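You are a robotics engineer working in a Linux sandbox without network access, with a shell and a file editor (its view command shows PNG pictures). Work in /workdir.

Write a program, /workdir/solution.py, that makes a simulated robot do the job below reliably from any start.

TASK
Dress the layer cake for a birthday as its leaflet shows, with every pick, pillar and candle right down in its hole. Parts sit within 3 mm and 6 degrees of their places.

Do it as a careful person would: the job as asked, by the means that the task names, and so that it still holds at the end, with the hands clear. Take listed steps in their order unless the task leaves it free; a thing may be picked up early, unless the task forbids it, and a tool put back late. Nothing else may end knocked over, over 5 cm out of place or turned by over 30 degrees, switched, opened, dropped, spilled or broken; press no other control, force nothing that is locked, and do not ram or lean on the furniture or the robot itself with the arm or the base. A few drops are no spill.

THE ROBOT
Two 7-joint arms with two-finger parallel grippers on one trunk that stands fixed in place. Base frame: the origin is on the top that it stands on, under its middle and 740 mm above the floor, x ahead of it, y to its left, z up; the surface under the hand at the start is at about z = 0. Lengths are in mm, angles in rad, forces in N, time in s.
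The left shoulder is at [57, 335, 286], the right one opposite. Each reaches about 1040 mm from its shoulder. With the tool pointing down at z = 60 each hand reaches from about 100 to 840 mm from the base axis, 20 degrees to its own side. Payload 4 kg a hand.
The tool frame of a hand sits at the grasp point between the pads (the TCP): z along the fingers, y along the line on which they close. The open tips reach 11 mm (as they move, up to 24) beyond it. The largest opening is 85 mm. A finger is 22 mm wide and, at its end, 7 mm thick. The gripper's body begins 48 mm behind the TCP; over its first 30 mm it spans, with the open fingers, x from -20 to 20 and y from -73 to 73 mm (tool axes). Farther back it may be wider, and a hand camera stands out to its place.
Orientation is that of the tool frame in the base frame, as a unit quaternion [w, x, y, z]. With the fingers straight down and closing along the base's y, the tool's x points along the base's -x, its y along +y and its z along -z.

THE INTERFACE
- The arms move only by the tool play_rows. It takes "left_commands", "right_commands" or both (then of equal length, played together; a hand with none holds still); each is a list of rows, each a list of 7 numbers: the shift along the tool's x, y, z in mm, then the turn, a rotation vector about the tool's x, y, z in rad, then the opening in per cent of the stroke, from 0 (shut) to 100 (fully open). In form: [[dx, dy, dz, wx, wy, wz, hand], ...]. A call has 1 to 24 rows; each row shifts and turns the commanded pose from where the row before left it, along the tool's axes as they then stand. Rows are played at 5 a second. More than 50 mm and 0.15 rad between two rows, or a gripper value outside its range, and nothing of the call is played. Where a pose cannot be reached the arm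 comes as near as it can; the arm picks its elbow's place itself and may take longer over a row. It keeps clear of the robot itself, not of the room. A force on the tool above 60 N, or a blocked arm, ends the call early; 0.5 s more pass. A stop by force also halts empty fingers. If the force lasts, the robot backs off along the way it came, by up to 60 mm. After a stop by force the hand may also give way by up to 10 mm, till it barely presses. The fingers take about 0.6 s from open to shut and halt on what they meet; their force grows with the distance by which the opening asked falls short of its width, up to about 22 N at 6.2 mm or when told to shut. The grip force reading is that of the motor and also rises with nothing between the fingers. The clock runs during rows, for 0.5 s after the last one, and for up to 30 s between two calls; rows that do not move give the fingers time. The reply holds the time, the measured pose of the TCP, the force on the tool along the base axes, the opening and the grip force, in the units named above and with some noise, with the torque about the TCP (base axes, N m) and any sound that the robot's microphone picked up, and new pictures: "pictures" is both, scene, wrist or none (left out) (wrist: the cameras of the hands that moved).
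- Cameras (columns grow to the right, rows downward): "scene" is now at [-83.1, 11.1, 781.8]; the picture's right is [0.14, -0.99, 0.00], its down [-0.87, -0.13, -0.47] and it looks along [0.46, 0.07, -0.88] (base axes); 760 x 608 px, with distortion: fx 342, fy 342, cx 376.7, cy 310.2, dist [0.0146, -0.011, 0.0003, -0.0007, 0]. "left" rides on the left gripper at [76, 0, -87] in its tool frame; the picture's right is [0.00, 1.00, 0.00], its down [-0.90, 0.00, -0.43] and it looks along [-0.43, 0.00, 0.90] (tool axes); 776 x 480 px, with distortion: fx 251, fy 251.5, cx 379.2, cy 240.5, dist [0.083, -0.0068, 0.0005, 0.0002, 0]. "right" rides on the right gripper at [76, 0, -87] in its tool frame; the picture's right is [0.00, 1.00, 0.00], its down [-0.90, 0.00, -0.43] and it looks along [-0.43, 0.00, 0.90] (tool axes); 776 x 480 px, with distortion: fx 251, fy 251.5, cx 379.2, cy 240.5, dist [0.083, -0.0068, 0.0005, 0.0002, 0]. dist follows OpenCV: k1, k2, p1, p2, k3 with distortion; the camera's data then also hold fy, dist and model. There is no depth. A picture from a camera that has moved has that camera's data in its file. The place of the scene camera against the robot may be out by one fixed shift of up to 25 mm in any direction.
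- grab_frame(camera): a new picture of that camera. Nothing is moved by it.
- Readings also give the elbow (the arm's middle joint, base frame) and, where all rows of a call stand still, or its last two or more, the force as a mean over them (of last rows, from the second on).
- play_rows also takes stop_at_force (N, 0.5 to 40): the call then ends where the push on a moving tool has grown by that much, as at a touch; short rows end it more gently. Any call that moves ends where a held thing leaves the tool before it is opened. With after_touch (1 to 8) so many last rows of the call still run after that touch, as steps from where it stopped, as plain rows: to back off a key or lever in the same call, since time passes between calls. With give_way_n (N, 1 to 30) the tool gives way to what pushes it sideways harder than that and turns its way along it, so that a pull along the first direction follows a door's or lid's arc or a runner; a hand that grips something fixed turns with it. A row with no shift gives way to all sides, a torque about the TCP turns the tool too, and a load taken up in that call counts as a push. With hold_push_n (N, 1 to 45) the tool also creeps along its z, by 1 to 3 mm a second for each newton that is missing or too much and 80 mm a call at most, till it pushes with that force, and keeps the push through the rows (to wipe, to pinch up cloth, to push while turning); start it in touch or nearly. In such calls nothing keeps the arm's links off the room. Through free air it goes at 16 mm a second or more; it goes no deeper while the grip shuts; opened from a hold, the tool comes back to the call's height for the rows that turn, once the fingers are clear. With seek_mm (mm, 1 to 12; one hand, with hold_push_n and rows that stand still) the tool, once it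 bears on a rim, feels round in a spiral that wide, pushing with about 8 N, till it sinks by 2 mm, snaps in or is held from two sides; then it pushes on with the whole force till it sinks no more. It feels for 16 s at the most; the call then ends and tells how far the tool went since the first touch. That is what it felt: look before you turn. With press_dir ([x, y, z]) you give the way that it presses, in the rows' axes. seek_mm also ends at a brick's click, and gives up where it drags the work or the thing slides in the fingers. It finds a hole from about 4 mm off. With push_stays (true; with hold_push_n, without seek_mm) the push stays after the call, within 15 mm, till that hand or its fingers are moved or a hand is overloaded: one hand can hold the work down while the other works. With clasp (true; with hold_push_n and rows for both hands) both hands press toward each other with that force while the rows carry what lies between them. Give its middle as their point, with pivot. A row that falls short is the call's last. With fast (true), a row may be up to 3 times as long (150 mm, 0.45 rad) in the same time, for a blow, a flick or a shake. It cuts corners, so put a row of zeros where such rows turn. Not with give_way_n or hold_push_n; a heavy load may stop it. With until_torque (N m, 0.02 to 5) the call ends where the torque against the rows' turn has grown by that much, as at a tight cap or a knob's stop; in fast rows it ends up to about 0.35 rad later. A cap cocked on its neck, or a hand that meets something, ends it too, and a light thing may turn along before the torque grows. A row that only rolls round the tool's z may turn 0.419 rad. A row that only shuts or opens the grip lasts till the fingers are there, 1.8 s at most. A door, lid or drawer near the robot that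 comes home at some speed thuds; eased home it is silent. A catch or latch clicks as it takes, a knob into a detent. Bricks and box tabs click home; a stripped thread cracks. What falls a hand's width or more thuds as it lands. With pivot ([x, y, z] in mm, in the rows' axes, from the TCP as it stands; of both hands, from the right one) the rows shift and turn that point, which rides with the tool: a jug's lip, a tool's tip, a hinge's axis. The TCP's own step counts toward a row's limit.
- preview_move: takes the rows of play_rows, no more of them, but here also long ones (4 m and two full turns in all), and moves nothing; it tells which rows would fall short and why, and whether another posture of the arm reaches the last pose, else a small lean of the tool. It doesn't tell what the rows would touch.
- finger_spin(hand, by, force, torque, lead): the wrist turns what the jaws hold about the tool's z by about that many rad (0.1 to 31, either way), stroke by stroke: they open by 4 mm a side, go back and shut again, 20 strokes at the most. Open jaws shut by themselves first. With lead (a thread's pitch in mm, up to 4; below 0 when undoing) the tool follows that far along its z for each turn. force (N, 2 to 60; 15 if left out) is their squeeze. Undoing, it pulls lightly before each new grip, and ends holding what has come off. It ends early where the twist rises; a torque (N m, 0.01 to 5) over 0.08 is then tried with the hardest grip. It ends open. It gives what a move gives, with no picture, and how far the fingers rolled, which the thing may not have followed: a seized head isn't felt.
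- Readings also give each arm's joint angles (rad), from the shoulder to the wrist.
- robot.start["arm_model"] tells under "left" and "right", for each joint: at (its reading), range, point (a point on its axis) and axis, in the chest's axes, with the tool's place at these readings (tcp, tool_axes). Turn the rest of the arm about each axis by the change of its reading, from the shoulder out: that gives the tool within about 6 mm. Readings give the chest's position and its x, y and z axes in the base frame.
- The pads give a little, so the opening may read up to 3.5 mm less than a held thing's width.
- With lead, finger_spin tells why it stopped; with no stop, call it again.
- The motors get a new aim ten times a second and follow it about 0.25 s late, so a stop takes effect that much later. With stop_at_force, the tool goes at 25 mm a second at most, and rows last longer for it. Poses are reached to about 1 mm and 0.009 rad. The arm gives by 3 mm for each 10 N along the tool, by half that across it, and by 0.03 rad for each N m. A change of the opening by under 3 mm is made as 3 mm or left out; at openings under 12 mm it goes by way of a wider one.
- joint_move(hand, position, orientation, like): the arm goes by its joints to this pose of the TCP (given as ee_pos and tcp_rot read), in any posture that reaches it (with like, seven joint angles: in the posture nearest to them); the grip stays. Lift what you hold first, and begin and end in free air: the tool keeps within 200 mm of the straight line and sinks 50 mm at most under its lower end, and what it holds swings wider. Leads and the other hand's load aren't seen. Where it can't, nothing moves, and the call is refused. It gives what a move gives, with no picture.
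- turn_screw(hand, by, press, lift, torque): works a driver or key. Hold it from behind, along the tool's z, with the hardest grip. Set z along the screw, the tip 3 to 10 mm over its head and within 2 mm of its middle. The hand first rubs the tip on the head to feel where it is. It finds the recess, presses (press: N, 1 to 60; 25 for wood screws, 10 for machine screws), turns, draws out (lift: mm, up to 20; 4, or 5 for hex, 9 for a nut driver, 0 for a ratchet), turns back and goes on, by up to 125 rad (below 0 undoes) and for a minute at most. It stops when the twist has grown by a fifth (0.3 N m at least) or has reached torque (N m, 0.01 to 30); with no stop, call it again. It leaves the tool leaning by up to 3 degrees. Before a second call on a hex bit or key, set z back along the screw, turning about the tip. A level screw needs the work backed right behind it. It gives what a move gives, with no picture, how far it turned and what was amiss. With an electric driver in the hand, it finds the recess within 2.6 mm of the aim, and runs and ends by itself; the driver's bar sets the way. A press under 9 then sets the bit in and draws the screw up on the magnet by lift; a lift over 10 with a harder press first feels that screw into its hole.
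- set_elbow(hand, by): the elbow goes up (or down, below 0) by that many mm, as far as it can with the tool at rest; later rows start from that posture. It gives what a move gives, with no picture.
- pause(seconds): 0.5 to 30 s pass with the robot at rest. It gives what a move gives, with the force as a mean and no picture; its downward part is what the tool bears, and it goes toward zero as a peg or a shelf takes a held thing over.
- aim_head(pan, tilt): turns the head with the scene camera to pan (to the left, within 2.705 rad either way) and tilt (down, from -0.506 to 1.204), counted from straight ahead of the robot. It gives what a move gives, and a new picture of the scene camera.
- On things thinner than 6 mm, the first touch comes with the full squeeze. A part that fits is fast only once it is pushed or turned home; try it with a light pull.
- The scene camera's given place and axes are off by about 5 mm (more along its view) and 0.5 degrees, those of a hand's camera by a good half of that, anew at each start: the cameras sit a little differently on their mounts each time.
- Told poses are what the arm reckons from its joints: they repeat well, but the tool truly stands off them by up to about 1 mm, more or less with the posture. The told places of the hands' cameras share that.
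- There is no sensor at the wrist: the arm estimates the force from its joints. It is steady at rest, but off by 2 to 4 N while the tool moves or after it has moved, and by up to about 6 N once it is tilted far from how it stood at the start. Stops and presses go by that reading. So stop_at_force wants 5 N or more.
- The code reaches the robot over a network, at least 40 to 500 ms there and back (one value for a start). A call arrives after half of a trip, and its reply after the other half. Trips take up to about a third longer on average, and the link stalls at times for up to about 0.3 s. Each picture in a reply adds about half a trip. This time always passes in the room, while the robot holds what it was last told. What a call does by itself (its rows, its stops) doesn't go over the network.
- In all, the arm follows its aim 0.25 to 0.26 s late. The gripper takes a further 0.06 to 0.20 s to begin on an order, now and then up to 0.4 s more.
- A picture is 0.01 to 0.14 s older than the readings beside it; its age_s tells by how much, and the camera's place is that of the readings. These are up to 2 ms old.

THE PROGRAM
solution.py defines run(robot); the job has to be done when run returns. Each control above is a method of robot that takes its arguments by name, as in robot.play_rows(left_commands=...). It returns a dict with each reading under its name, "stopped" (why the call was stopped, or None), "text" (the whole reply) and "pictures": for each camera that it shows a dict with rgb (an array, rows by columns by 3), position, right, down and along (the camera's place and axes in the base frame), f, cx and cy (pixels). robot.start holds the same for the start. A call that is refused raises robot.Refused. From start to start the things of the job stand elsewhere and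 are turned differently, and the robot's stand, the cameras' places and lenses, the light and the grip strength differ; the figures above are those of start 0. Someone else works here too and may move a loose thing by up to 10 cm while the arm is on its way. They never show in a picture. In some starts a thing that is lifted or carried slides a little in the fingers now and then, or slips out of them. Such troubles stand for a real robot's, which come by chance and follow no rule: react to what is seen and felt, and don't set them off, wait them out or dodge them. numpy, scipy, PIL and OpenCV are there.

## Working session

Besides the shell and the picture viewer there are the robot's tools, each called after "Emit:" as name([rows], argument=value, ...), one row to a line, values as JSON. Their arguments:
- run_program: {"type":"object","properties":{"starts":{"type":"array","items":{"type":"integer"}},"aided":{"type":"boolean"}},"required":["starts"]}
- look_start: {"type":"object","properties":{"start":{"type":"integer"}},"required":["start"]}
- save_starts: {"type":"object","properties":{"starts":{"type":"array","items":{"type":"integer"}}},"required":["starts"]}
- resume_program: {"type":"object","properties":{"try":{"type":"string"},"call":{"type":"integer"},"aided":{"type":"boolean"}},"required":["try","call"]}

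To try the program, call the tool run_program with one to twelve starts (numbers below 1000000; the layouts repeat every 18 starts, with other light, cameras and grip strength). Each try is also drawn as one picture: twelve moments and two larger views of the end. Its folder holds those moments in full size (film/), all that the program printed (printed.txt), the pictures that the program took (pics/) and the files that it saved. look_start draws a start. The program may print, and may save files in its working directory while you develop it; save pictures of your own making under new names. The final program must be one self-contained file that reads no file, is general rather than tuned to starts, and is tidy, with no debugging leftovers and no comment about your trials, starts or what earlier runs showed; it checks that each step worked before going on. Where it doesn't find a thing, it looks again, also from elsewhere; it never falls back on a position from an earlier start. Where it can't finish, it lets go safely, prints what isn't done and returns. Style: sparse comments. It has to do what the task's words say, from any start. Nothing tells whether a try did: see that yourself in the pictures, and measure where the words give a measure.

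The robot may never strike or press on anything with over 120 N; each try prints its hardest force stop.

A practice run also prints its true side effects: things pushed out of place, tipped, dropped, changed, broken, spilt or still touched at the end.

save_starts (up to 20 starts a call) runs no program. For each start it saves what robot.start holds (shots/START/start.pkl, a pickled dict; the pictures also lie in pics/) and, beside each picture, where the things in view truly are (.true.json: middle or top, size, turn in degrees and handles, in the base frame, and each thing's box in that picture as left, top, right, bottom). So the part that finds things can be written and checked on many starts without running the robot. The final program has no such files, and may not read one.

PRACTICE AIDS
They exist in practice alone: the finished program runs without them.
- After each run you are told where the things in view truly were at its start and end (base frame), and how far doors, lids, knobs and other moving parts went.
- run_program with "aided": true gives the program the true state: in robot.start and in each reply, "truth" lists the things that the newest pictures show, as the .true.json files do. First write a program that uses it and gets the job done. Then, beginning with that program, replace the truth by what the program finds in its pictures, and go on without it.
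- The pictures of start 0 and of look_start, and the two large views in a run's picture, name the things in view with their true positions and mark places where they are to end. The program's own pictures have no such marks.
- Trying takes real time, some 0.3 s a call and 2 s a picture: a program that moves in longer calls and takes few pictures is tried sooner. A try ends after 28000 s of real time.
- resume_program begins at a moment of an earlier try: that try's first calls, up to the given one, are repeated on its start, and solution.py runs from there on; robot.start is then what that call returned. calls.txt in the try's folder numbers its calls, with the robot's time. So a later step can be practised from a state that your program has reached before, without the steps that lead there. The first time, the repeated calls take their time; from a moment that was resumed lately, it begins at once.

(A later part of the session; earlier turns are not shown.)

```bash
cd /workdir && wc -l src/*.py && cat src/a_math.py src/b_kin.py src/c_things.py
```

```text
   112 src/a_math.py
   135 src/b_kin.py
   174 src/c_things.py
   435 src/d_view.py
   284 src/e_arm.py
   202 src/f_plan.py
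   374 src/g_survey.py
   398 src/h_job.py
  2114 total
"""Dresses the layer cake: bees, pillars, plate, hexagon cakes, hive, holders, candles.

Lengths are in mm and angles in rad. A pose is a 4 x 4 matrix in the base frame.
"""
import collections
import contextlib
import functools
import itertools

import cv2
import numpy as np
from scipy import ndimage
from scipy.optimize import least_squares
from scipy.spatial.transform import Rotation

X, Y, Z = np.eye(3)
inv = np.linalg.inv
rad = np.radians


class Trouble(Exception):
    """A step did not work; it may be tried again."""


class NoWay(Trouble):
    """A move was not begun, since no safe way was found."""


# ---------------------------------------------------------------- geometry

def norm(v):
    return np.sqrt(np.einsum("...i,...i", v, v))


def unit(v):
    return v / np.maximum(norm(v), 1e-9)[..., None]


def stack(*columns):
    return np.stack(np.broadcast_arrays(*columns), -1).astype(float)


def combos(*axes):
    return [a.ravel() for a in np.meshgrid(*axes, indexing="ij")]


def shift(v):
    v = np.asarray(v, float)
    pose = np.zeros(v.shape[:-1] + (4, 4)) + np.eye(4)
    pose[..., :3, 3] = v
    return pose


def turn(axis, angle):
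    i, j = {"x": (1, 2), "y": (2, 0), "z": (0, 1)}[axis]
    pose = np.zeros(np.shape(angle) + (4, 4)) + np.eye(4)
    pose[..., i, i] = pose[..., j, j] = np.cos(angle)
    pose[..., j, i] = np.sin(angle)
    pose[..., i, j] = -pose[..., j, i]
    return pose


def frame(origin, z, x):
    origin, z, x = np.broadcast_arrays(origin, unit(np.asarray(z, float)), x)
    x = unit(x - z * np.sum(x * z, -1, keepdims=True))
    pose = shift(origin)
    pose[..., :3, :3] = np.stack([x, np.cross(z, x), z], -1)
    return pose


def upright(x, y, z, yaw):
    return shift(stack(x, y, z)) @ turn("z", yaw)


def heading(angle):
    return stack(np.cos(angle), np.sin(angle), 0)


def yaw_of(pose):
    return np.arctan2(pose[..., 1, 0], pose[..., 0, 0])


def wrap(angle, period=2 * np.pi):
    return (angle + period / 2) % period - period / 2


def apply(pose, points):
    return points @ np.swapaxes(pose[..., :3, :3], -1, -2) + pose[..., None, :3, 3]


def twist(step):
    """The pose of a shift and a rotation vector."""
    pose = shift(step[..., :3])
    pose[..., :3, :3] = Rotation.from_rotvec(step[..., 3:]).as_matrix()
    return pose


def untwist(pose):
    return np.concatenate([pose[..., :3, 3], Rotation.from_matrix(pose[..., :3, :3]).as_rotvec()], -1)


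def line(start, end, step=40.0):
    """Poses on the straight way from start to end, without start."""
    change = untwist(inv(start) @ end)
    count = int(max(norm(change[:3]) / step, norm(change[3:]) / min(0.13, step / 150))) + 1
    return start @ twist(change * np.arange(1, count + 1)[:, None] / count)


def polyline(poses, step=40.0):
    return np.concatenate([line(a, b, step) for a, b in zip(poses, poses[1:])])


# ---------------------------------------------------------------- the arms' kinematics and bulk

UPPER_ARM, FOREARM, WRIST = 420.8, 314.4, 309.5
JOINT_LOW = np.array([-3.054, -2.199, -3.054, 0.2, -3.054, -2.042, -3.054])
JOINT_HIGH = np.array([2.2, 2.199, 3.054, 2.531, 3.054, 2.042, 3.054])
SWIVELS = np.linspace(-0.6, 1.6, 12)
STROKE = 85.0


def shoulder(side):
    return np.array([60, 330 * side, 285.7])


def links(q, side):
    """The frame of each joint, then that of the tool."""
    frames = [shift(shoulder(side)) @ turn("z", -side * q[..., 0])]
    for offset, axis, angle in (((0, 11.75 * side, 0), "y", q[..., 1]),
                                ((0, 0, 0), "z", side * q[..., 2]),
                                ((0, -12.75 * side, UPPER_ARM), "y", q[..., 3]),
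                                ((0, 0, FOREARM), "z", side * q[..., 4]),
                                ((0, 0, 0), "y", q[..., 5]),
                                ((0, 0, WRIST), "z", side * q[..., 6] + np.pi)):
        step = turn(axis, angle)
        step[..., :3, 3] = offset
        frames.append(frames[-1] @ step)
    return frames


def pull(q, side, goal):
    """The least change of the joints that takes the tool to a nearby goal, as in the arm's rows."""
    for _ in range(2):
        frames = np.stack(links(q, side), -3)
        tool = frames[..., -1, :, :]
        axes = frames[..., :3, 2] * (side * np.array([-1, 0, 1, 0, 1, 0, 1]))[:, None]
        axes[..., 1::2, :] = frames[..., 1::2, :3, 1]
        arms = (tool[..., None, :3, 3] - frames[..., :3, 3]) / 1000
        jacobian = np.concatenate([np.cross(axes, arms), axes], -1)
        spin = np.cross(tool[..., :3, :3], goal[..., :3, :3], axis=-2).sum(-1) / 2
        error = np.concatenate([(goal[..., :3, 3] - tool[..., :3, 3]) / 1000, spin], -1)
        square = np.swapaxes(jacobian, -1, -2) @ jacobian + 1e-6 * np.eye(6)
        q = q + (jacobian @ np.linalg.solve(square, error[..., None]))[..., 0]
    return q


def track(q, side, poses):
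    return np.array(list(itertools.accumulate(poses, lambda at, goal: pull(at, side, goal), initial=q))[1:])


def postures(pose, side):
    """Rough joint angles for a pose of the tool, one set for each swivel of the elbow."""
    pose = pose[..., None, :, :]
    reach = pose[..., :3, 3] - WRIST * pose[..., :3, 2] - shoulder(side)
    far, out = norm(reach), unit(reach)
    bend = np.arccos(np.clip((far ** 2 - UPPER_ARM ** 2 - FOREARM ** 2) / (2 * UPPER_ARM * FOREARM), -1, 1))
    rise = np.arctan2(FOREARM * np.sin(bend), UPPER_ARM + FOREARM * np.cos(bend))[..., None]
    up = unit(Z - out * out[..., 2:])
    up = up * np.cos(SWIVELS)[:, None] + side * np.cross(up, out) * np.sin(SWIVELS)[:, None]
    elbow = out * np.cos(rise) + up * np.sin(rise)
    pan, lean = np.arctan2(elbow[..., 1], elbow[..., 0]), np.arccos(np.clip(elbow[..., 2], -1, 1))
    upper = turn("z", pan) @ turn("y", lean)
    hinge = (np.cross(up, out)[..., None, :] @ upper[..., :3, :3])[..., 0, :]
    roll = np.arctan2(-hinge[..., 0], hinge[..., 1])
    rest = np.swapaxes(upper @ turn("z", roll) @ turn("y", bend), -1, -2) @ pose @ turn("z", np.pi)
    return stack(-side * pan, lean, side * roll, bend, side * np.arctan2(rest[..., 1, 2], rest[..., 0, 2]),
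                 np.arccos(np.clip(rest[..., 2, 2], -1, 1)), side * np.arctan2(rest[..., 2, 1], -rest[..., 2, 0]))


def slack(q):
    return np.minimum(q - JOINT_LOW, JOINT_HIGH - q).min(-1)


def strain(q, side):
    """How awkward a posture is: joints near their ends, the elbow far from up and outward."""
    frames = links(q, side)
    out = unit(frames[4][..., :3, 3] - shoulder(side))
    elbow, up = frames[3][..., :3, 3] - shoulder(side), unit(Z - out * out[..., 2:])
    swivel = np.arctan2(side * np.sum(elbow * np.cross(up, out), -1), np.sum(elbow * up, -1))
    ends = np.maximum(0.5 - np.minimum(q - JOINT_LOW, JOINT_HIGH - q), 0)
    return (swivel - 0.5) ** 2 + 16 * (ends ** 2).sum(-1) + 50 * (slack(q) < 0.2)


def finger_reach(width):
    return np.sqrt(57.5 ** 2 - (width / 2 - 5.7) ** 2) - 33


def balls_along(start, end, radius, count):
    return np.c_[np.linspace(start, end, count), np.full(count, radius)]


@functools.lru_cache(maxsize=None)
def hand_balls(width):
    """Rows of x, y, z, radius in the tool's frame; the two pads come first."""
    gap, tip = width / 2, finger_reach(width)
    pad = [balls_along((-8, gap + 3.7, tip - back), (8, gap + 3.7, tip - back), 3.7, 4) for back in (3.5, 9, 15, 22, 30)]
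    pad += [balls_along((-10, gap + out, tip - 1), (10, gap + out, tip - 1), 1, 5) for out in (1, 6.5)]
    finger = []
    for x in (-1, 1):
        knuckle = np.array([7 * x, gap + 25.5, tip - 51])
        finger += [balls_along((6.5 * x, gap + 7, tip - 11), (6 * x, gap + 8, tip - 35), 5.5, 5),
                   balls_along((7 * x, gap + 9, tip - 40), knuckle, 7, 4),
                   balls_along(knuckle, (7 * x, 56 + width / 14, -64 - width / 3.5), 7, 6),
                   balls_along((13 * x, gap + 7.5, tip - 44.5), (13 * x, 13.2, -77.5), 7.5, 6)]
    body = [balls_along((0, -28, z), (0, 28, z), 18, 5) for z in (-64, -86)]
    body += [balls_along((0, 0, -118), (0, 0, -135), 41, 2), balls_along((0, 0, -165), (0, 0, -WRIST), 50, 5),
             balls_along((-42, 0, -94), (-42, 0, -110), 22, 2), balls_along((45, 0, -104), (84, 0, -97), 22, 4),
             balls_along((58, -28, -161), (58, 28, -161), 27, 4)]
    return np.concatenate([np.vstack(part) * [1, y, 1, 1] for part in (pad, finger) for y in (-1, 1)] + body)


PAD_BALLS = 60


def place_balls(pose, balls):
    centres = apply(pose, balls[:, :3])
    return np.concatenate([centres, np.broadcast_to(balls[:, 3:], centres.shape[:-1] + (1,))], -1)


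def limb_balls(q, side):
    """Balls for the forearm, then for the upper arm."""
    frames = links(q, side)
    return np.concatenate([place_balls(frames[3], balls_along((0, 0, FOREARM), (0, 0, 0), 56, 7)),
                           place_balls(frames[2], balls_along((0, 0, UPPER_ARM), (0, 0, 0), 64, 8))], -2)


def ball_gap(balls, others):
    """The least distance of each set of balls from one other set."""
    gaps = np.full(balls.shape[:-1], 200.0)
    low, high = (others[:, :3] - others[:, 3:]).min(0), (others[:, :3] + others[:, 3:]).max(0)
    near = norm(balls[..., :3] - np.clip(balls[..., :3], low, high)) - balls[..., 3] < 60
    own = balls[near]
    square = (own[:, :3] ** 2).sum(1)[:, None] + (others[:, :3] ** 2).sum(1) - 2 * own[:, :3] @ others[:, :3].T
    gaps[near] = (np.sqrt(np.maximum(square, 0)) - others[:, 3]).min(1) - own[:, 3]
    return gaps.min(-1)


# ---------------------------------------------------------------- the things

class Solid:
    """A box, or a cylinder about its z, that the hands must keep clear of."""

    def __init__(self, pose, half, is_round=False):
        self.pose, self.half, self.is_round = pose, np.array(half, float), is_round
        rim = (lathe((-half[2], half[0]), (half[2], half[0])) if is_round
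               else grid(*[np.linspace(-size, size, int(np.clip(size / 25, 2, 9))) for size in half]))
        self.skin = apply(pose, rim)

    def distance(self, points, pose):
        pose = pose @ self.pose
        x, y, z = np.abs(pose[:3, :3].T @ (points - pose[:3, 3]).T)
        if self.is_round:
            x, y = np.sqrt(x * x + y * y), -1e3
        x, y, z = x - self.half[0], y - self.half[1], z - self.half[2]
        outside = np.sqrt(np.maximum(x, 0) ** 2 + np.maximum(y, 0) ** 2 + np.maximum(z, 0) ** 2)
        return outside + np.minimum(np.maximum(np.maximum(x, y), z), 0)


def block(low, high, pose=np.eye(4)):
    return Solid(pose @ shift(np.add(low, high) / 2), np.subtract(high, low) / 2)


def rod(low, high, radius, pose=np.eye(4)):
    return Solid(pose @ shift(Z * (low + high) / 2), (radius, radius, (high - low) / 2), True)


def ring(z, radius, sides=24, centre=(0, 0, 0), phase=0.0):
    return heading(phase + np.arange(sides) * 2 * np.pi / sides) * radius + Z * z + centre


def lathe(*profile, sides=24):
    return np.vstack([ring(z, radius, sides) for z, radius in profile])


def corners(low, high):
    return stack(*combos(*zip(low, high)))


def grid(xs, ys, zs):
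    return stack(*combos(xs, ys, zs))


class Kind:
    """A sort of thing, in its own frame.

    hulls are the convex pieces of its outline and marks are flat, anticlockwise outlines on it, each
    with its colour; dots are points with the colour that shows there and the weight of that."""

    def __init__(self, name, solids, hulls=(), marks=(), dots=(), symmetry=0):
        self.name, self.solids, self.hulls, self.marks, self.dots = name, solids, hulls, marks, dots
        self.symmetry = symmetry
        points = np.vstack([solid.skin for solid in solids])
        self.bounds = block(points.min(0), points.max(0))
        self.centre, self.radius = self.bounds.pose[:3, 3], norm(self.bounds.half)
        skin = np.vstack([points for points, _ in hulls]) if hulls else points
        skin = skin[np.unique(np.round(skin / 6), axis=0, return_index=True)[1]]
        self.balls = np.c_[skin, np.ones(len(skin))]


def rack(x, y, z):
    edge = np.vstack([grid((-1, 1), np.linspace(-1, 1, 7), 0), grid(np.linspace(-1, 1, 7), (-1, 1), 0)])
    return Kind("rack", [block((-x, -y, 0), (x, y, z))], [(corners((-x, -y, 0), (x, y, z)), "tan")],
                dots=[(edge * [x - 5, y - 5, 0] + Z * level, "tan", 0.5) for level in (5, z)]
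                + [(edge * [x + 12, y + 12, 0] + Z * z, "tan", -0.5)], symmetry=2)


CAKE_TOP, PLATE_TOP, HEX_TOP = 78.0, 13.5, 36.0
BEE_HOLES = ring(CAKE_TOP, 92, 6, phase=np.pi / 6)
PILLAR_HOLES = ring(CAKE_TOP, 46, 3)
CELLS = ring(PLATE_TOP, 42, 3)
CREAM = [(4.2, 7.5), (14, 18.7), (23.2, 27.8)]
BEE_BODY = shift(39 * Z) @ turn("y", np.pi / 2)
FACE = turn("y", rad(33.6))

CAKE = Kind("cake", [rod(0, CAKE_TOP, 110), rod(0, 4, 125)], [(lathe((4, 110), (CAKE_TOP, 110), sides=72), "tan")],
            [(ring(0, 6.4, centre=c), "white") for c in BEE_HOLES]
            + [(ring(0, 10.4, centre=c), "white") for c in PILLAR_HOLES],
            [(lathe((CAKE_TOP, 20), (CAKE_TOP, 70), (CAKE_TOP, 104), (15, 104)), "tan", 1),
             (ring(CAKE_TOP, 122), "tan", -0.4), (np.vstack([PILLAR_HOLES, BEE_HOLES]), "tan", -0.4)], symmetry=3)
CAKE_SHAPE = Kind("cake", CAKE.solids, CAKE.hulls)
BEE = Kind("bee", [rod(0, 26, 2), rod(26, 32, 4.5), rod(-14, 14, 8, BEE_BODY), block((-5, -8, 45), (5, 8, 50))],
           [(lathe((0, 0.8), (4.5, 2), (26, 2)), "white"), (lathe((26, 4.5), (31, 4.5)), "white"),
            (apply(BEE_BODY, lathe(*[(14 * np.cos(a), 8 * np.sin(a) ** 0.6) for a in rad(np.arange(10, 171, 20))])), "bee"),
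            (lathe((46, 7.5), (50, 7.5), sides=12), None)],
           dots=[(apply(BEE_BODY, lathe((-9, 4), (0, 5), (9, 4), sides=4)), "bee", 1),
                 (grid(0, 0, np.arange(3, 30, 2.5)), "white", 1)], symmetry=2)
HOLDER = Kind("holder", [rod(0, 18, 2), rod(18, 33, 8.3)],
              [(lathe((0, 0.8), (4, 2), (18, 2)), "white"), (lathe((18, 6.5), (21, 7.5), (30, 7.5)), "white"),
               (lathe((30, 7.5), (33, 9)), "white")], [(ring(33, 4.4), "dark")],
              [(lathe((20.5, 5), (26, 5), (31, 6), sides=6), "white", 1.2), (grid(0, 0, np.arange(3, 18, 2)), "white", 0.8),
               (grid(0, 0, (-10, -6, 42, 46)), "white", -0.8)])
PILLAR = Kind("pillar", [rod(0, 35, 6), rod(35, 41, 11), rod(41, 81, 8), rod(81, 86, 11)],
              [(lathe((0, 3), (7, 6), (35, 6)), "white"), (lathe((35, 11), (39.5, 11), (42, 8)), "white"),
               (lathe((42, 8), (79, 8)), "white"), (lathe((79, 8), (83, 11), (86, 11)), "white")],
              [(ring(86, 4.7), "dark")],
              [(lathe((4, 1), (14, 3), (25, 3), (37.5, 8), (50, 5.5), (62, 5.5), (74, 5.5), (84, 8), sides=6), "white", 2)])
CANDLE = Kind("candle", [rod(0, 59, 4)], [(lathe((0, 3), (2, 4), (51, 4), (55.3, 1.4)), "blue")],
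              dots=[(lathe(*[(z, 2) for z in range(2, 51, 6)], sides=3), "blue", 2)])
HIVE = Kind("hive", [rod(0, 34, 16)],
            [(lathe((0, 16), (10, 16), (17, 15.2), (24, 12.8), (29.3, 9.3), (32.7, 5), (34, 1)), "orange")],
            dots=[(lathe((3, 14), (17, 13.5), (29, 8), sides=8), "orange", 2)])
HEXAGON = Kind("hexagon cake", [block((-14.5, -25, 0), (14.5, 25, HEX_TOP), turn("z", a)) for a in rad([0, 60, 120])],
               [(lathe((0, 28.7), (34.8, 28.7), (HEX_TOP, 27.5), sides=6), "tan")],
               [(ring(HEX_TOP, 2.6), "dark")] + [(apply(side, grid(24.85, (-14, 14), layer)[[0, 2, 3, 1]]), "white")
                                                 for side in turn("z", rad(np.arange(30, 360, 60))) for layer in CREAM],
               [(lathe((4, 25), (HEX_TOP, 25), sides=6), "tan", 1), (ring(HEX_TOP, 32, 6, phase=np.pi / 6), "tan", -0.5)],
               symmetry=6)
SQUEEZED_HEXAGON = Kind(HEXAGON.name, HEXAGON.solids, *[[(points * [1, 0.9, 1], *rest) for points, *rest in part]
                                                        for part in (HEXAGON.hulls, HEXAGON.marks, HEXAGON.dots)])
PLATE = Kind("plate", [rod(0, 18, 77), rod(18, 73, 6)],
             [(lathe((9.5, 77), (PLATE_TOP, 77), sides=60), "orange"), (lathe((PLATE_TOP, 6), (73, 6)), None)],
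             [(ring(2.2, 31.2, 6, c), "line") for c in CELLS],
             [(lathe((PLATE_TOP, 72), (PLATE_TOP, 40)), "orange", 1), (ring(PLATE_TOP, 86), "orange", -0.5),
              (np.vstack([ring(2.2, 27, 6, c, np.pi / 6) for c in CELLS]), "line", 1)], symmetry=3)
BIG_RACK, SMALL_RACK = rack(70, 75, 42), rack(40, 70, 28)
WALL = block((160, -3000, 0), (1000, 3000, 2000))
WORK_PLACE = Kind("work place", [block((12, 12, -10), (810, 1140, 10))])
NEXT_PLACE = Kind("next work place", [block((-400, 1230, 0), (900, 3000, 280))])
LEAFLET = Kind("leaflet", [block((0, -220, 0), (200, 220, 308), FACE), WALL],
               [(apply(FACE, corners((0, -210, 0), (0, 210, 297))), "paper")],
               dots=[(apply(FACE, grid(0, (-195, -160, -30, 0, 30, 160, 195), (14, 50, 90))), "paper", 1),
                     (grid(-16, np.linspace(-200, 200, 9), 0), "table", 0.6),
                     (apply(FACE, grid(0, (-228, 228), (14, 50, 90))), "table", 0.6)], symmetry=1)
TRUNK = Kind("trunk", [rod(0, 45, 50), block((-92, -30, 40), (77, 30, 122)),
                       block((-32, -18, 0), (32, 18, 550), shift((-17, 0, 115)) @ turn("y", rad(-15)))]
             + [rod(*size, shift((60, 330 * side, 0))) for side in (-1, 1) for size in ((0, 240, 54), (240, 335, 72))])
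HEAD = Kind("head", [block((-240, -110, 630), (-20, 110, 870))])


class Thing:
    """level is the height of what a loose thing rests on, and merit tells how sure its pose is."""

    def __init__(self, kind, pose):
        self.kind, self.pose = kind, pose
        self.placed, self.failures = False, 0
        self.level, self.merit = None, 0
        self.views, self.riders = [], []

    @property
    def centre(self):
        return self.pose[:3, :3] @ self.kind.centre + self.pose[:3, 3]

    def move_to(self, pose):
        """Takes the things that are mounted on it along."""
        for rider in self.riders:
            rider.move_to(pose @ inv(self.pose) @ rider.pose)
        self.pose = pose


def distance(points, things, radii=0.0, far=60.0):
    """How far balls are from the nearest of the things, up to far."""
    flat = points.reshape(-1, 3)
    radii = np.broadcast_to(radii, points.shape[:-1]).ravel()
    gaps, squares = np.full(len(flat), far), np.einsum("ij,ij->i", flat, flat)
    for thing in things:
        centre = thing.centre
        near = np.flatnonzero(squares - flat @ (2 * centre) + centre @ centre < (thing.kind.radius + far + radii) ** 2)
        if len(near):
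            gap = np.min([solid.distance(flat[near], thing.pose) for solid in thing.kind.solids], 0)
            gaps[near] = np.minimum(gaps[near], gap - radii[near])
    return gaps.reshape(points.shape[:-1])


def room(balls, things, far=60.0):
    return distance(balls[..., :3], things, balls[..., 3], far).min(-1)


def height(balls):
    return (balls[..., 2] - balls[..., 3]).min(-1)
```

```bash
cd /workdir && cat src/d_view.py
```

```text
# ---------------------------------------------------------------- pictures

def ramp(value, low, high):
    return np.clip((value - low) / (high - low), 0, 1)


def chroma(rgb):
    logs = np.log(rgb + 12)
    return logs[..., 0] - logs[..., 1], logs[..., 1] - logs[..., 2]


def lookup(image, pixels):
    flat = pixels.reshape(-1, 2).astype(np.float32)
    padded = np.resize(flat, (len(flat) // 1000 + 1, 1000, 2))
    values = cv2.remap(image, padded, None, cv2.INTER_LINEAR, borderMode=cv2.BORDER_REPLICATE)
    return values.reshape((-1,) + image.shape[2:])[:len(flat)].reshape(pixels.shape[:-1] + image.shape[2:])


class Camera:
    """What has been learnt about a camera: how it sits on its mount, and its colour cast."""

    def __init__(self, name):
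        self.name, self.mount, self.gain = name, np.eye(4), None
        self.doubt = 15.0 if name == "scene" else 3.0


class View:
    def __init__(self, camera, picture, arms):
        self.camera, self.raw = camera, picture["rgb"]
        self.told = frame(np.array(picture["position"], float), picture["along"], np.array(picture["right"], float))
        self.focal = np.array([picture["f"], picture.get("fy", picture["f"])])
        self.middle = np.array([picture["cx"], picture["cy"]])
        self.lens = np.array(picture.get("dist", np.zeros(5)), float)
        self.size = np.array(self.raw.shape[1::-1])
        self.tools = {arm.name: arm.pose for arm in arms}
        self.robot = np.vstack([np.vstack([place_balls(arm.pose, hand_balls(round(arm.width))),
                                           limb_balls(arm.q, arm.side)]) for arm in arms])
        self.robot = self.robot[norm(self.robot[:, :3] - self.eye) > self.robot[:, 3] + 6]
        if camera.gain is None:
            camera.gain = self.grey_balance()

    @property
    def pose(self):
        return self.told @ self.camera.mount

    @property
    def eye(self):
        return self.pose[:3, 3]

    def local(self, points):
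        pose = self.pose
        return (points - pose[:3, 3]) @ pose[:3, :3]

    def project(self, points):
        return self.pixels(self.local(points))

    def pixels(self, local):
        depth = np.maximum(local[..., 2], 1.0)
        x, y = local[..., 0] / depth, local[..., 1] / depth
        k1, k2, p1, p2, k3 = self.lens
        square = np.minimum(x * x + y * y, 6)
        radial = 1 + square * (k1 + square * (k2 + square * k3))
        return stack(x * radial + 2 * p1 * x * y + p2 * (square + 2 * x * x),
                     y * radial + 2 * p2 * x * y + p1 * (square + 2 * y * y)) * self.focal + self.middle

    def scale(self, points):
        """Pixels to the mm."""
        return self.focal[0] / norm(points - self.eye)

    def frames(self, pixels):
        return (np.abs(pixels - self.size / 2) < self.size / 2 - 5).all(-1)

    def shows(self, points, things):
        """Which points are in the picture with neither the robot nor one of the things in front."""
        ray, far = unit(points - self.eye), norm(points - self.eye)
        centres = self.robot[:, :3] - self.eye
        along = np.clip(ray @ centres.T, 0, far[:, None] - 3)
        miss = (centres ** 2).sum(1) - 2 * along * (ray @ centres.T) + along ** 2
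        seen = self.frames(self.project(points)) & (miss > (self.robot[:, 3] + 0.5) ** 2).all(1)
        back = np.minimum(2.5 + np.geomspace(2, 420, 26) - 2, far[seen, None] - 130).clip(2.5)
        probes = points[seen, None] - ray[seen, None] * back[..., None]
        seen[seen] = (distance(probes, things, far=1.0) > 0).all(1)
        return seen

    def grey_balance(self):
        """Gains that make the table's top grey; it is what most of the picture shows around the robot."""
        pixels = self.project(stack(*combos(np.arange(0, 520, 8), np.arange(-500, 500, 8)), 0))
        colours = lookup(cv2.blur(self.raw, (3, 3)), pixels[self.frames(pixels)]).astype(float)
        colours = colours[colours.max(1) > 60]
        hues = stack(*chroma(colours))
        crowd = (norm(hues[::20, None] - hues) < 0.025).sum(1) * (norm(hues[::20]) < 0.28)
        grey = colours[norm(hues - hues[::20][crowd.argmax()]) < 0.04].mean(0)
        return (grey.mean() / grey).astype(np.float32)

    @property
    @functools.lru_cache(maxsize=6)
    def rgb(self):
        return cv2.GaussianBlur(self.raw * self.camera.gain, (0, 0), 0.7)

    def colour(self, name):
        """How much each pixel has a colour, from 0 to 1."""
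        return self.colours[name] / np.float32(255)

    def colours(self):
        red, yellow = chroma(self.rgb)
        green, blue = self.rgb[..., 1], self.rgb[..., 2]
        scale = self.focal[0] / max(self.eye[2], 150)

        def bump(image, operation, size):
            kernel = np.ones((int(size * scale) | 1,) * 2, np.uint8)
            return cv2.morphologyEx(np.log(image + 12), operation, kernel)

        grey = ramp(red + yellow, 0.5, 0.3) * ramp(red, -0.2, -0.1)
        stripes = ramp(bump(green, cv2.MORPH_BLACKHAT, 9), 0.08, 0.3)
        golden = ramp(yellow, 0.3, 0.55) * ramp(red, 0.42, 0.3) * ramp(yellow - 2 * red, -0.05, 0.15)
        level = np.log(cv2.medianBlur(np.where(grey > 0.5, blue, np.median(blue[grey > 0.5])).clip(0, 255).astype(np.uint8),
                                      min(int(45 * scale), 99) | 1) + 12.0).astype(np.float32)
        maps = {"tan": ramp(yellow, 0.17, 0.27) * ramp(yellow, 0.9, 0.7) * ramp(red, 0.02, 0.06) * ramp(red, 0.52, 0.44),
                "orange": ramp(yellow, 0.55, 0.8) * ramp(red, 0.16, 0.24),
                "bee": ramp(cv2.GaussianBlur(golden, (0, 0), 1.8 * scale), 0.1, 0.45)
                * ramp(cv2.GaussianBlur(stripes, (0, 0), 2.5 * scale), 0.03, 0.2),
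                "white": grey * ramp(np.log(self.rgb[..., 0] + 12) - level, 0.03, 0.16),
                "blue": ramp(red, -0.1, -0.3),
                "line": stripes,
                "paper": ramp(red + yellow, 0.04, 0.09) * ramp(red + yellow, 0.3, 0.2),
                "table": ramp(red + yellow, 0.09, 0.04) * ramp(green, 40, 70)}
        return {name: (255 * image).astype(np.uint8) for name, image in maps.items()}

    def cover(self, things, margin=2.0):
        """Where the picture shows neither the robot nor one of the things."""
        free = np.zeros(self.raw.shape[:2], np.uint8)
        free[4:-4, 4:-4] = 1
        sphere = np.vstack([ring(np.sin(a), np.cos(a), 8) for a in (-1.1, -0.4, 0.4, 1.1)])
        groups = [apply(t.pose, s.skin)[None] for t in things for s in t.kind.solids if s.half.max() < 500]
        for shapes in map(self.local, groups + [self.robot[:, None, :3] + sphere * (self.robot[:, None, 3:] + 1)]):
            ahead, pixels = shapes[..., 2] > 10, self.pixels(shapes).clip(-3e4, 3e4).round().astype(np.int32)
            for i in np.flatnonzero((ahead & (norm(shapes[..., :2]) < 2.5 * shapes[..., 2])).any(1)):
                cv2.fillConvexPoly(free, cv2.convexHull(pixels[i, ahead[i]]), 0)
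        size = int(2 * margin * self.focal[0] / max(self.eye[2], 150)) | 1
        return cv2.erode(free, np.ones((size, size), np.uint8)).astype(np.float32)


# ---------------------------------------------------------------- fitting a thing to pictures

# The mix of red, green and blue in which each colour is brighter than what lies around it.
CONTRAST = {"white": (0.1, 0.2, 0.7), "dark": (-0.4, -0.4, -0.2), "tan": (0.5, 0, -0.7), "orange": (0.4, 0, -0.8),
            "bee": (0, -0.1, -0.9), "blue": (-0.9, -0.1, 0.1), "paper": (0.8, 0.2, -0.3), "line": (-0.5, -0.5, 0)}
RIM_COLOURS = list(CONTRAST)


def facing(a, b, c):
    return unit(np.cross(b - a, c - a))


def outline(kind, pose, view, things):
    """The visible points on a thing's outline: own frame, normals in the picture, colours."""
    eye = apply(inv(pose), view.eye[None])[0]
    marks = [(points, colour) for points, colour in kind.marks if unit(eye - points[0]) @ facing(*points[:3]) > 0.35]
    rims = []
    for points, colour in [*kind.hulls, *marks]:
        local = view.local(apply(pose, points))
        if local[:, 2].min() < 15:
            return np.zeros((0, 3)), np.zeros((0, 2)), np.zeros(0, int)
        flat = local[:, :2] / local[:, 2:] * view.focal
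        order = cv2.convexHull(flat.astype(np.float32), returnPoints=False)[:, 0]
        order = np.append(order, order[0])
        along = np.diff(flat[order], axis=0)
        rims.append((points[order], flat[order], unit(along[:, ::-1] * [1, -1]), np.cumsum(np.r_[0, norm(along)]), colour))
    found = []
    for index, (points, flat, _, length, colour) in enumerate(rims):
        count = int(np.clip(length[-1] / 2.5, 8, 110))
        at = np.interp((np.arange(count) + 0.5) * length[-1] / count, length, np.arange(len(length)))
        side, part = at.astype(int), (at % 1)[:, None]
        here = flat[side] + part * (flat[side + 1] - flat[side])
        keep = np.full(count, colour is not None)
        for other, (_, rim, normals, _, tint) in enumerate(rims[:len(kind.hulls)]):
            if other != index and (index < len(kind.hulls) or tint is None):
                keep &= (here @ normals.T - (rim[:-1] * normals).sum(1)).max(1) > 0.7
        step = (points[side + 1] - points[side])[keep]
        found.append((points[side][keep] + part[keep] * step, unit(step),
                      np.full(keep.sum(), RIM_COLOURS.index(colour or "white"))))
    points, steps, colours = map(np.concatenate, zip(*found))
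    seen = view.shows(apply(pose, points), things)
    points, steps = points[seen], steps[seen]
    along = view.project(apply(pose, points + 0.2 * steps)) - view.project(apply(pose, points))
    return points, unit(along[:, ::-1] * [1, -1]), colours[seen]


def find_edges(view, pixels, normals, colours, span):
    """How far along its normal each point's edge lies, in pixels, and how clear it is, from 0 to 1."""
    offsets = np.arange(-span - 2, span + 2.1, 0.5)
    profile = lookup(view.rgb, pixels[:, None] + normals[:, None] * offsets[:, None])
    own = (profile * np.array(list(CONTRAST.values()))[colours, None]).sum(-1)
    response = np.maximum(own[:, 2:-4] - own[:, 4:-2], 0.3 * norm(profile[:, 2:-4] - profile[:, 4:-2]))
    lines = colours == RIM_COLOURS.index("line")
    response[lines] = (own[:, 3:-3] - (own[:, :-6] + own[:, 6:]) / 2)[lines].clip(0)
    offsets, rows = offsets[3:-3], np.arange(len(pixels))
    before, here, after = response[:, :-2], response[:, 1:-1], response[:, 2:]
    peaks = np.where((here >= before) & (here > after), here, 0)
    best = (np.sqrt(peaks) * np.exp(-(offsets[1:-1] / span) ** 2)).argmax(1)
    before, here, after = before[rows, best], here[rows, best], after[rows, best]
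    offset = offsets[best + 1] + 0.25 * ((after - before) / np.maximum(2 * here - before - after, 1e-3)).clip(-1, 1)
    strength = (peaks[rows, best] / (0.035 * (profile.mean((1, 2)) + 25))) ** 2
    return offset, strength / (1 + strength)


def fit(kind, pose, views, things, doubt, carriers=None, exact=1, spans=(5, 4, 3, 2, 1.2, 0.8)):
    """Moves a pose till the outline lies on the edges in the views.

    doubt holds how far each of the pose's shifts and turns may be off. With carriers, one for each view,
    the pose counts from these. The first views, as many as exact says, count as true; the others may slip.
    Returns the pose, the share of the outline that is matched, and how many points that rests on."""
    middle = shift(kind.centre)
    prior = pose @ middle
    carriers = carriers or [np.eye(4)] * len(views)
    slips = np.zeros((len(views), 3))
    slip_doubt = np.repeat([0.1 if i < exact else view.camera.doubt for i, view in enumerate(views)], 3)
    stiffness = np.diag(1 / np.concatenate([doubt, slip_doubt]) ** 2)
    axes = np.kron(np.eye(2), pose[:3, :3])
    stiffness[:6, :6] = axes.T @ stiffness[:6, :6] @ axes
    matched = count = 0
    for span in spans:
        square = stiffness.copy()
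        force = -stiffness @ np.concatenate([untwist(inv(prior) @ pose @ middle), slips.ravel()])
        matched = count = 0
        for i, view in enumerate(views):
            world = shift(slips[i]) @ carriers[i] @ pose
            points, normals, colours = outline(kind, world, view, things)
            if len(points) < 6:
                continue
            places = apply(world, points)
            pixels = view.project(places)
            scale = view.scale(places.mean(0))
            reach = max(span * scale, 1.5)
            offset, clear = find_edges(view, pixels, normals, colours, reach)
            slope = np.einsum("knp,np->nk", view.project(places + 0.1 * np.eye(3)[:, None]) - pixels, normals) / 0.1
            own = slope @ world[:3, :3]
            jacobian = np.zeros((len(points), len(square)))
            jacobian[:, :3], jacobian[:, 3:6] = own, np.cross(points - kind.centre, own)
            jacobian[:, 6 + 3 * i:9 + 3 * i] = slope
            weight = clear / (1 + (offset / (0.4 * reach)) ** 2) / (0.5 + 0.3 * reach) ** 2
            square += jacobian.T @ (jacobian * weight[:, None])
            force += jacobian.T @ (weight * offset)
            matched += (clear * np.exp(-(offset / (0.7 + 0.35 * scale)) ** 2)).sum()
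            count += len(points)
        step = np.linalg.solve(square, force)
        pose = pose @ middle @ twist(step[:6]) @ inv(middle)
        slips += step[6:].reshape(-1, 3)
    return pose, matched / max(count, 1), count


def standing(doubt, turning=0.3):
    return np.array([doubt, doubt, 0.05, 0.001, 0.001, turning])


def loose(doubt, turning):
    return np.array([doubt] * 3 + [turning] * 3)


def agreement(kind, pose, view, things):
    """How well the colours in a view speak for a pose, from -1 to 1, and the share that it shows."""
    vote = shown = 0
    for points, colour, weight in kind.dots:
        points = apply(pose, points)
        seen = view.shows(points, things)
        vote += weight * (seen * (2 * lookup(view.colour(colour), view.project(points)) - 1)).mean()
        shown += abs(weight) * seen.mean()
    return vote / (shown + 0.05), shown / sum(abs(weight) for _, _, weight in kind.dots)


class Evidence:
    """What some views tell about the places that the known things leave free."""

    def __init__(self, views, things):
        self.views, self.free = views, [view.cover(things) for view in views]

    def sharpness(self, points):
        """For each view, the pixels to the mm with which it shows each point."""
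        sharp = []
        for view, free in zip(self.views, self.free):
            local = view.local(points)
            steep = ramp(unit(view.eye - points)[..., 2], 0.3, 0.75)
            sharp.append(lookup(free, view.pixels(local)) * view.scale(points) * steep * (local[..., 2] > 20))
        return np.array(sharp)

    def vote(self, dots, poses, most=99):
        """How well the colours speak for each of the poses."""
        middles = poses[:, :3, 3]
        weights = self.sharpness(np.vstack([apply(poses[::len(poses) // 20 + 1], d[0]).reshape(-1, 3) for d in dots])).mean(1)
        total, trust = np.zeros(len(middles)), 1e-6
        for i in np.argsort(-weights)[:most]:
            view = self.views[i]
            for points, colour, weight in dots:
                signed = (2 * view.colour(colour) - 1) * self.free[i]
                total += weights[i] * weight * lookup(signed, view.project(apply(poses, points))).mean(1)
            trust += weights[i]
        return total / trust / sum(abs(d[2]) for d in dots)

    def share(self, colour, level, floor):
        """A map of how much of a colour shows at some height over a floor."""
        points = floor.points * [1, 1, 0] + level * Z
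        weights = self.sharpness(points) ** 2
        total = sum(w * lookup(view.colour(colour), view.project(points)) for w, view in zip(weights, self.views))
        return floor.picture(total / (weights.sum(0) + 0.02))

    def spots(self, colour, radius, level, floor):
        """The middles and strengths of the patches of a colour, best first."""
        share = cv2.GaussianBlur(self.share(colour, level, floor), (0, 0), 0.6 * radius / floor.step)
        peaks = (share == ndimage.maximum_filter(share, int(2 * radius / floor.step) + 1))[floor.inside]
        share = share[floor.inside]
        peaks = np.flatnonzero(peaks & (share > 0.13))
        return [(floor.points[i] * [1, 1, 0] + level * Z, share[i]) for i in peaks[np.argsort(-share[peaks])]]


class Floor:
    """A grid over a level surface on which things may lie."""
    step = 3.0

    def __init__(self, level, holds):
        cells = stack(*np.meshgrid(np.arange(-260, 760, self.step), np.arange(-720, 720, self.step)), level)
        self.level, self.inside = level, holds(cells)
        self.points = cells[self.inside]

    def picture(self, values):
        image = np.zeros(self.inside.shape, np.float32)
        image[self.inside] = values
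        return image


# For each kind: the colour, radius and own place of the patch by which it is spotted, how far off that may be,
# and the ways in which it can rest, the usual ones first: tilt, roll and the height of the patch.
SPOTTING = {
    PLATE: ("orange", 70, PLATE_TOP, 21, [(0, 0, PLATE_TOP)]),
    BIG_RACK: ("tan", 65, 42, 36, [(0, 0, 42)]),
    SMALL_RACK: ("tan", 42, 28, 36, [(0, 0, 28)]),
    HEXAGON: ("tan", 24, HEX_TOP, 12, [(0, 0, HEX_TOP)]),
    HIVE: ("orange", 14, 18, 6, [(0, 0, 18), (95, 0, 15.3)]),
    BEE: ("bee", 9, 39, 6, [(90, 90, 8), (79, 90, 8.5), (135, 90, 8), (180, 0, 8), (70, 0, 14.3), (90, 0, 14)]),
    PILLAR: ("white", 10, 55, 30, [(91.4, 0, 10.6)]),
    HOLDER: ("white", 7, 25, 6, [(90, 0, 7.6), (180, 0, 8)]),
    CANDLE: ("blue", 6, 25, 18, [(90, 0, 4)]),
}


def resting_poses(kind, level):
    """The ways a thing can rest on a surface, with its spotted patch above the origin, and the number of each way."""
    _, _, spot, _, rests = SPOTTING[kind]
    poses = []
    for tilt, roll, up in rests:
        period = 360 if tilt % 180 else 360 / (kind.symmetry or 360)
        lying = shift((level + up) * Z) @ turn("y", rad(tilt)) @ turn("z", rad(roll)) @ shift(-spot * Z)
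        poses.append(turn("z", rad(np.arange(0, period, min(15, 350 / kind.radius)))) @ lying)
    return np.concatenate(poses), np.repeat(np.arange(len(poses)), [len(turns) for turns in poses])


def identify(kind, place, level, evidence, things, guesses=()):
    """The merit and the best pose of a kind of thing at a spotted patch."""
    def judge(pose, doubt, rarity):
        pose, match, count = fit(kind, pose, views, things, doubt)
        return (match + evidence.vote(kind.dots, pose[None], 3)[0]) / 2 * count / (count + 15) - rarity, pose

    _, radius, spot, window, rests = SPOTTING[kind]
    sharp = evidence.sharpness(place * [1, 1, 0] + ring(level + min(radius, spot), radius, 8)).mean(1)
    views = [evidence.views[i] for i in np.argsort(-sharp)[:4] if sharp[i] > 0.4 * sharp.max()]
    steps = np.linspace(-window, window, min(2 * window // 3 + 1, 13))
    poses, ways = resting_poses(kind, level)
    poses = (shift(grid(steps, steps, 0) + place * [1, 1, 0])[:, None] @ poses).reshape(-1, 4, 4)
    ways = np.resize(ways, len(poses))
    votes = evidence.vote(kind.dots, poses, 3) - 0.02 * ways
    found = [(0, None)] + [judge(pose, standing(4), -0.03) for pose in guesses]
    for _ in range(2 + len(rests)):
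        best = votes.argmax()
        if votes[best] > 0.05:
            found.append(judge(poses[best], standing(4), 0.008 * ways[best]))
        votes[(ways == ways[best]) & (norm(poses[:, :3, 2] - poses[best, :3, 2]) < 0.5)] = -1
    found.sort(key=lambda pair: -pair[0])
    if kind in (BEE, HOLDER, PILLAR, CANDLE) and found[0][0] < 0.6:
        found += [judge(pose, np.array([4, 4, 2, 0.3, 0.3, 0.3]), 0.08) for _, pose in found[:3] if pose is not None]
    return max(found, key=lambda pair: pair[0])


def find_ring(view, centre, radius):
    """The pixel at the middle of the white ring round a hole near centre, or None."""
    steps = np.arange(-66, 67) / 3
    across = stack(*np.meshgrid(steps, steps), 0)
    patch = lookup(view.rgb, view.project(centre + across)) @ np.float32([-0.3, 0, 1])
    trim = 66 - int(3 * radius + 6)
    far = norm(across[trim:-trim, trim:-trim])
    match = cv2.matchTemplate(patch, ((far < radius) & (far > radius - 3.3)).astype(np.float32), cv2.TM_CCOEFF_NORMED)
    _, quality, _, corner = cv2.minMaxLoc(match)
    centre = centre + np.append(np.subtract(corner, trim) / 3, 0)
    spokes = ring(0, 1, 48)
    for span in (2.5, 1.5):
        radii = radius + np.linspace(-span, span, 31)
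        blue = lookup(view.rgb, view.project(centre + spokes[:, None] * radii[:, None]))[..., 2]
        fall = np.maximum(-np.gradient(blue, axis=1), 0) ** 3 + 1e-9
        edge = fall @ radii / fall.sum(1)
        circle = least_squares(lambda c: spokes[:, :2] @ c[:2] + c[2] - edge, [0, 0, radius], loss="soft_l1", f_scale=0.1)
        centre, radius = centre + np.append(circle.x[:2], 0), circle.x[2]
    return view.project(centre) if quality > 0.5 and np.abs(circle.fun).mean() < 0.25 else None


def rings_in(view, cake, things):
    """Pairs of a hole's place on the cake and the pixel where it shows."""
    pairs = []
    for holes, radius in ((PILLAR_HOLES, 10.4), (BEE_HOLES, 6.4)):
        for hole, centre in zip(holes, apply(cake, holes)):
            if unit(view.eye - centre)[2] > 0.55 and view.shows(centre + ring(0, radius + 3, 8), things).all():
                pixel = find_ring(view, centre, radius)
                if pixel is not None:
                    pairs.append((hole, pixel))
    return pairs


def calibrate(camera, views, cake, things, doubt):
    """Finds how a camera sits, and with it the cake; doubt is that of both. Returns the cake's pose."""
    for _ in range(2):
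        sights = [(view, *map(np.array, zip(*pairs))) for view in views if (pairs := rings_in(view, cake, things))]
        if sum(len(holes) for _, holes, _ in sights) < 3 * len(views):
            raise Trouble(f"the {camera.name} camera does not show the cake's holes")

        def misfit(change):
            camera.mount = twist(change[:6])
            errors = [(view.project(apply(cake @ twist(change[6:]), holes)) - pixels).ravel() / 0.3
                      for view, holes, pixels in sights]
            return np.concatenate(errors + [change / doubt])

        change = least_squares(misfit, np.zeros(12), x_scale=doubt, loss="soft_l1").x
        if np.percentile(np.abs(misfit(change)[:-12]), 85) > 5:
            raise Trouble(f"the pictures of the {camera.name} camera don't agree")
        cake = cake @ twist(change[6:])
    return cake
```

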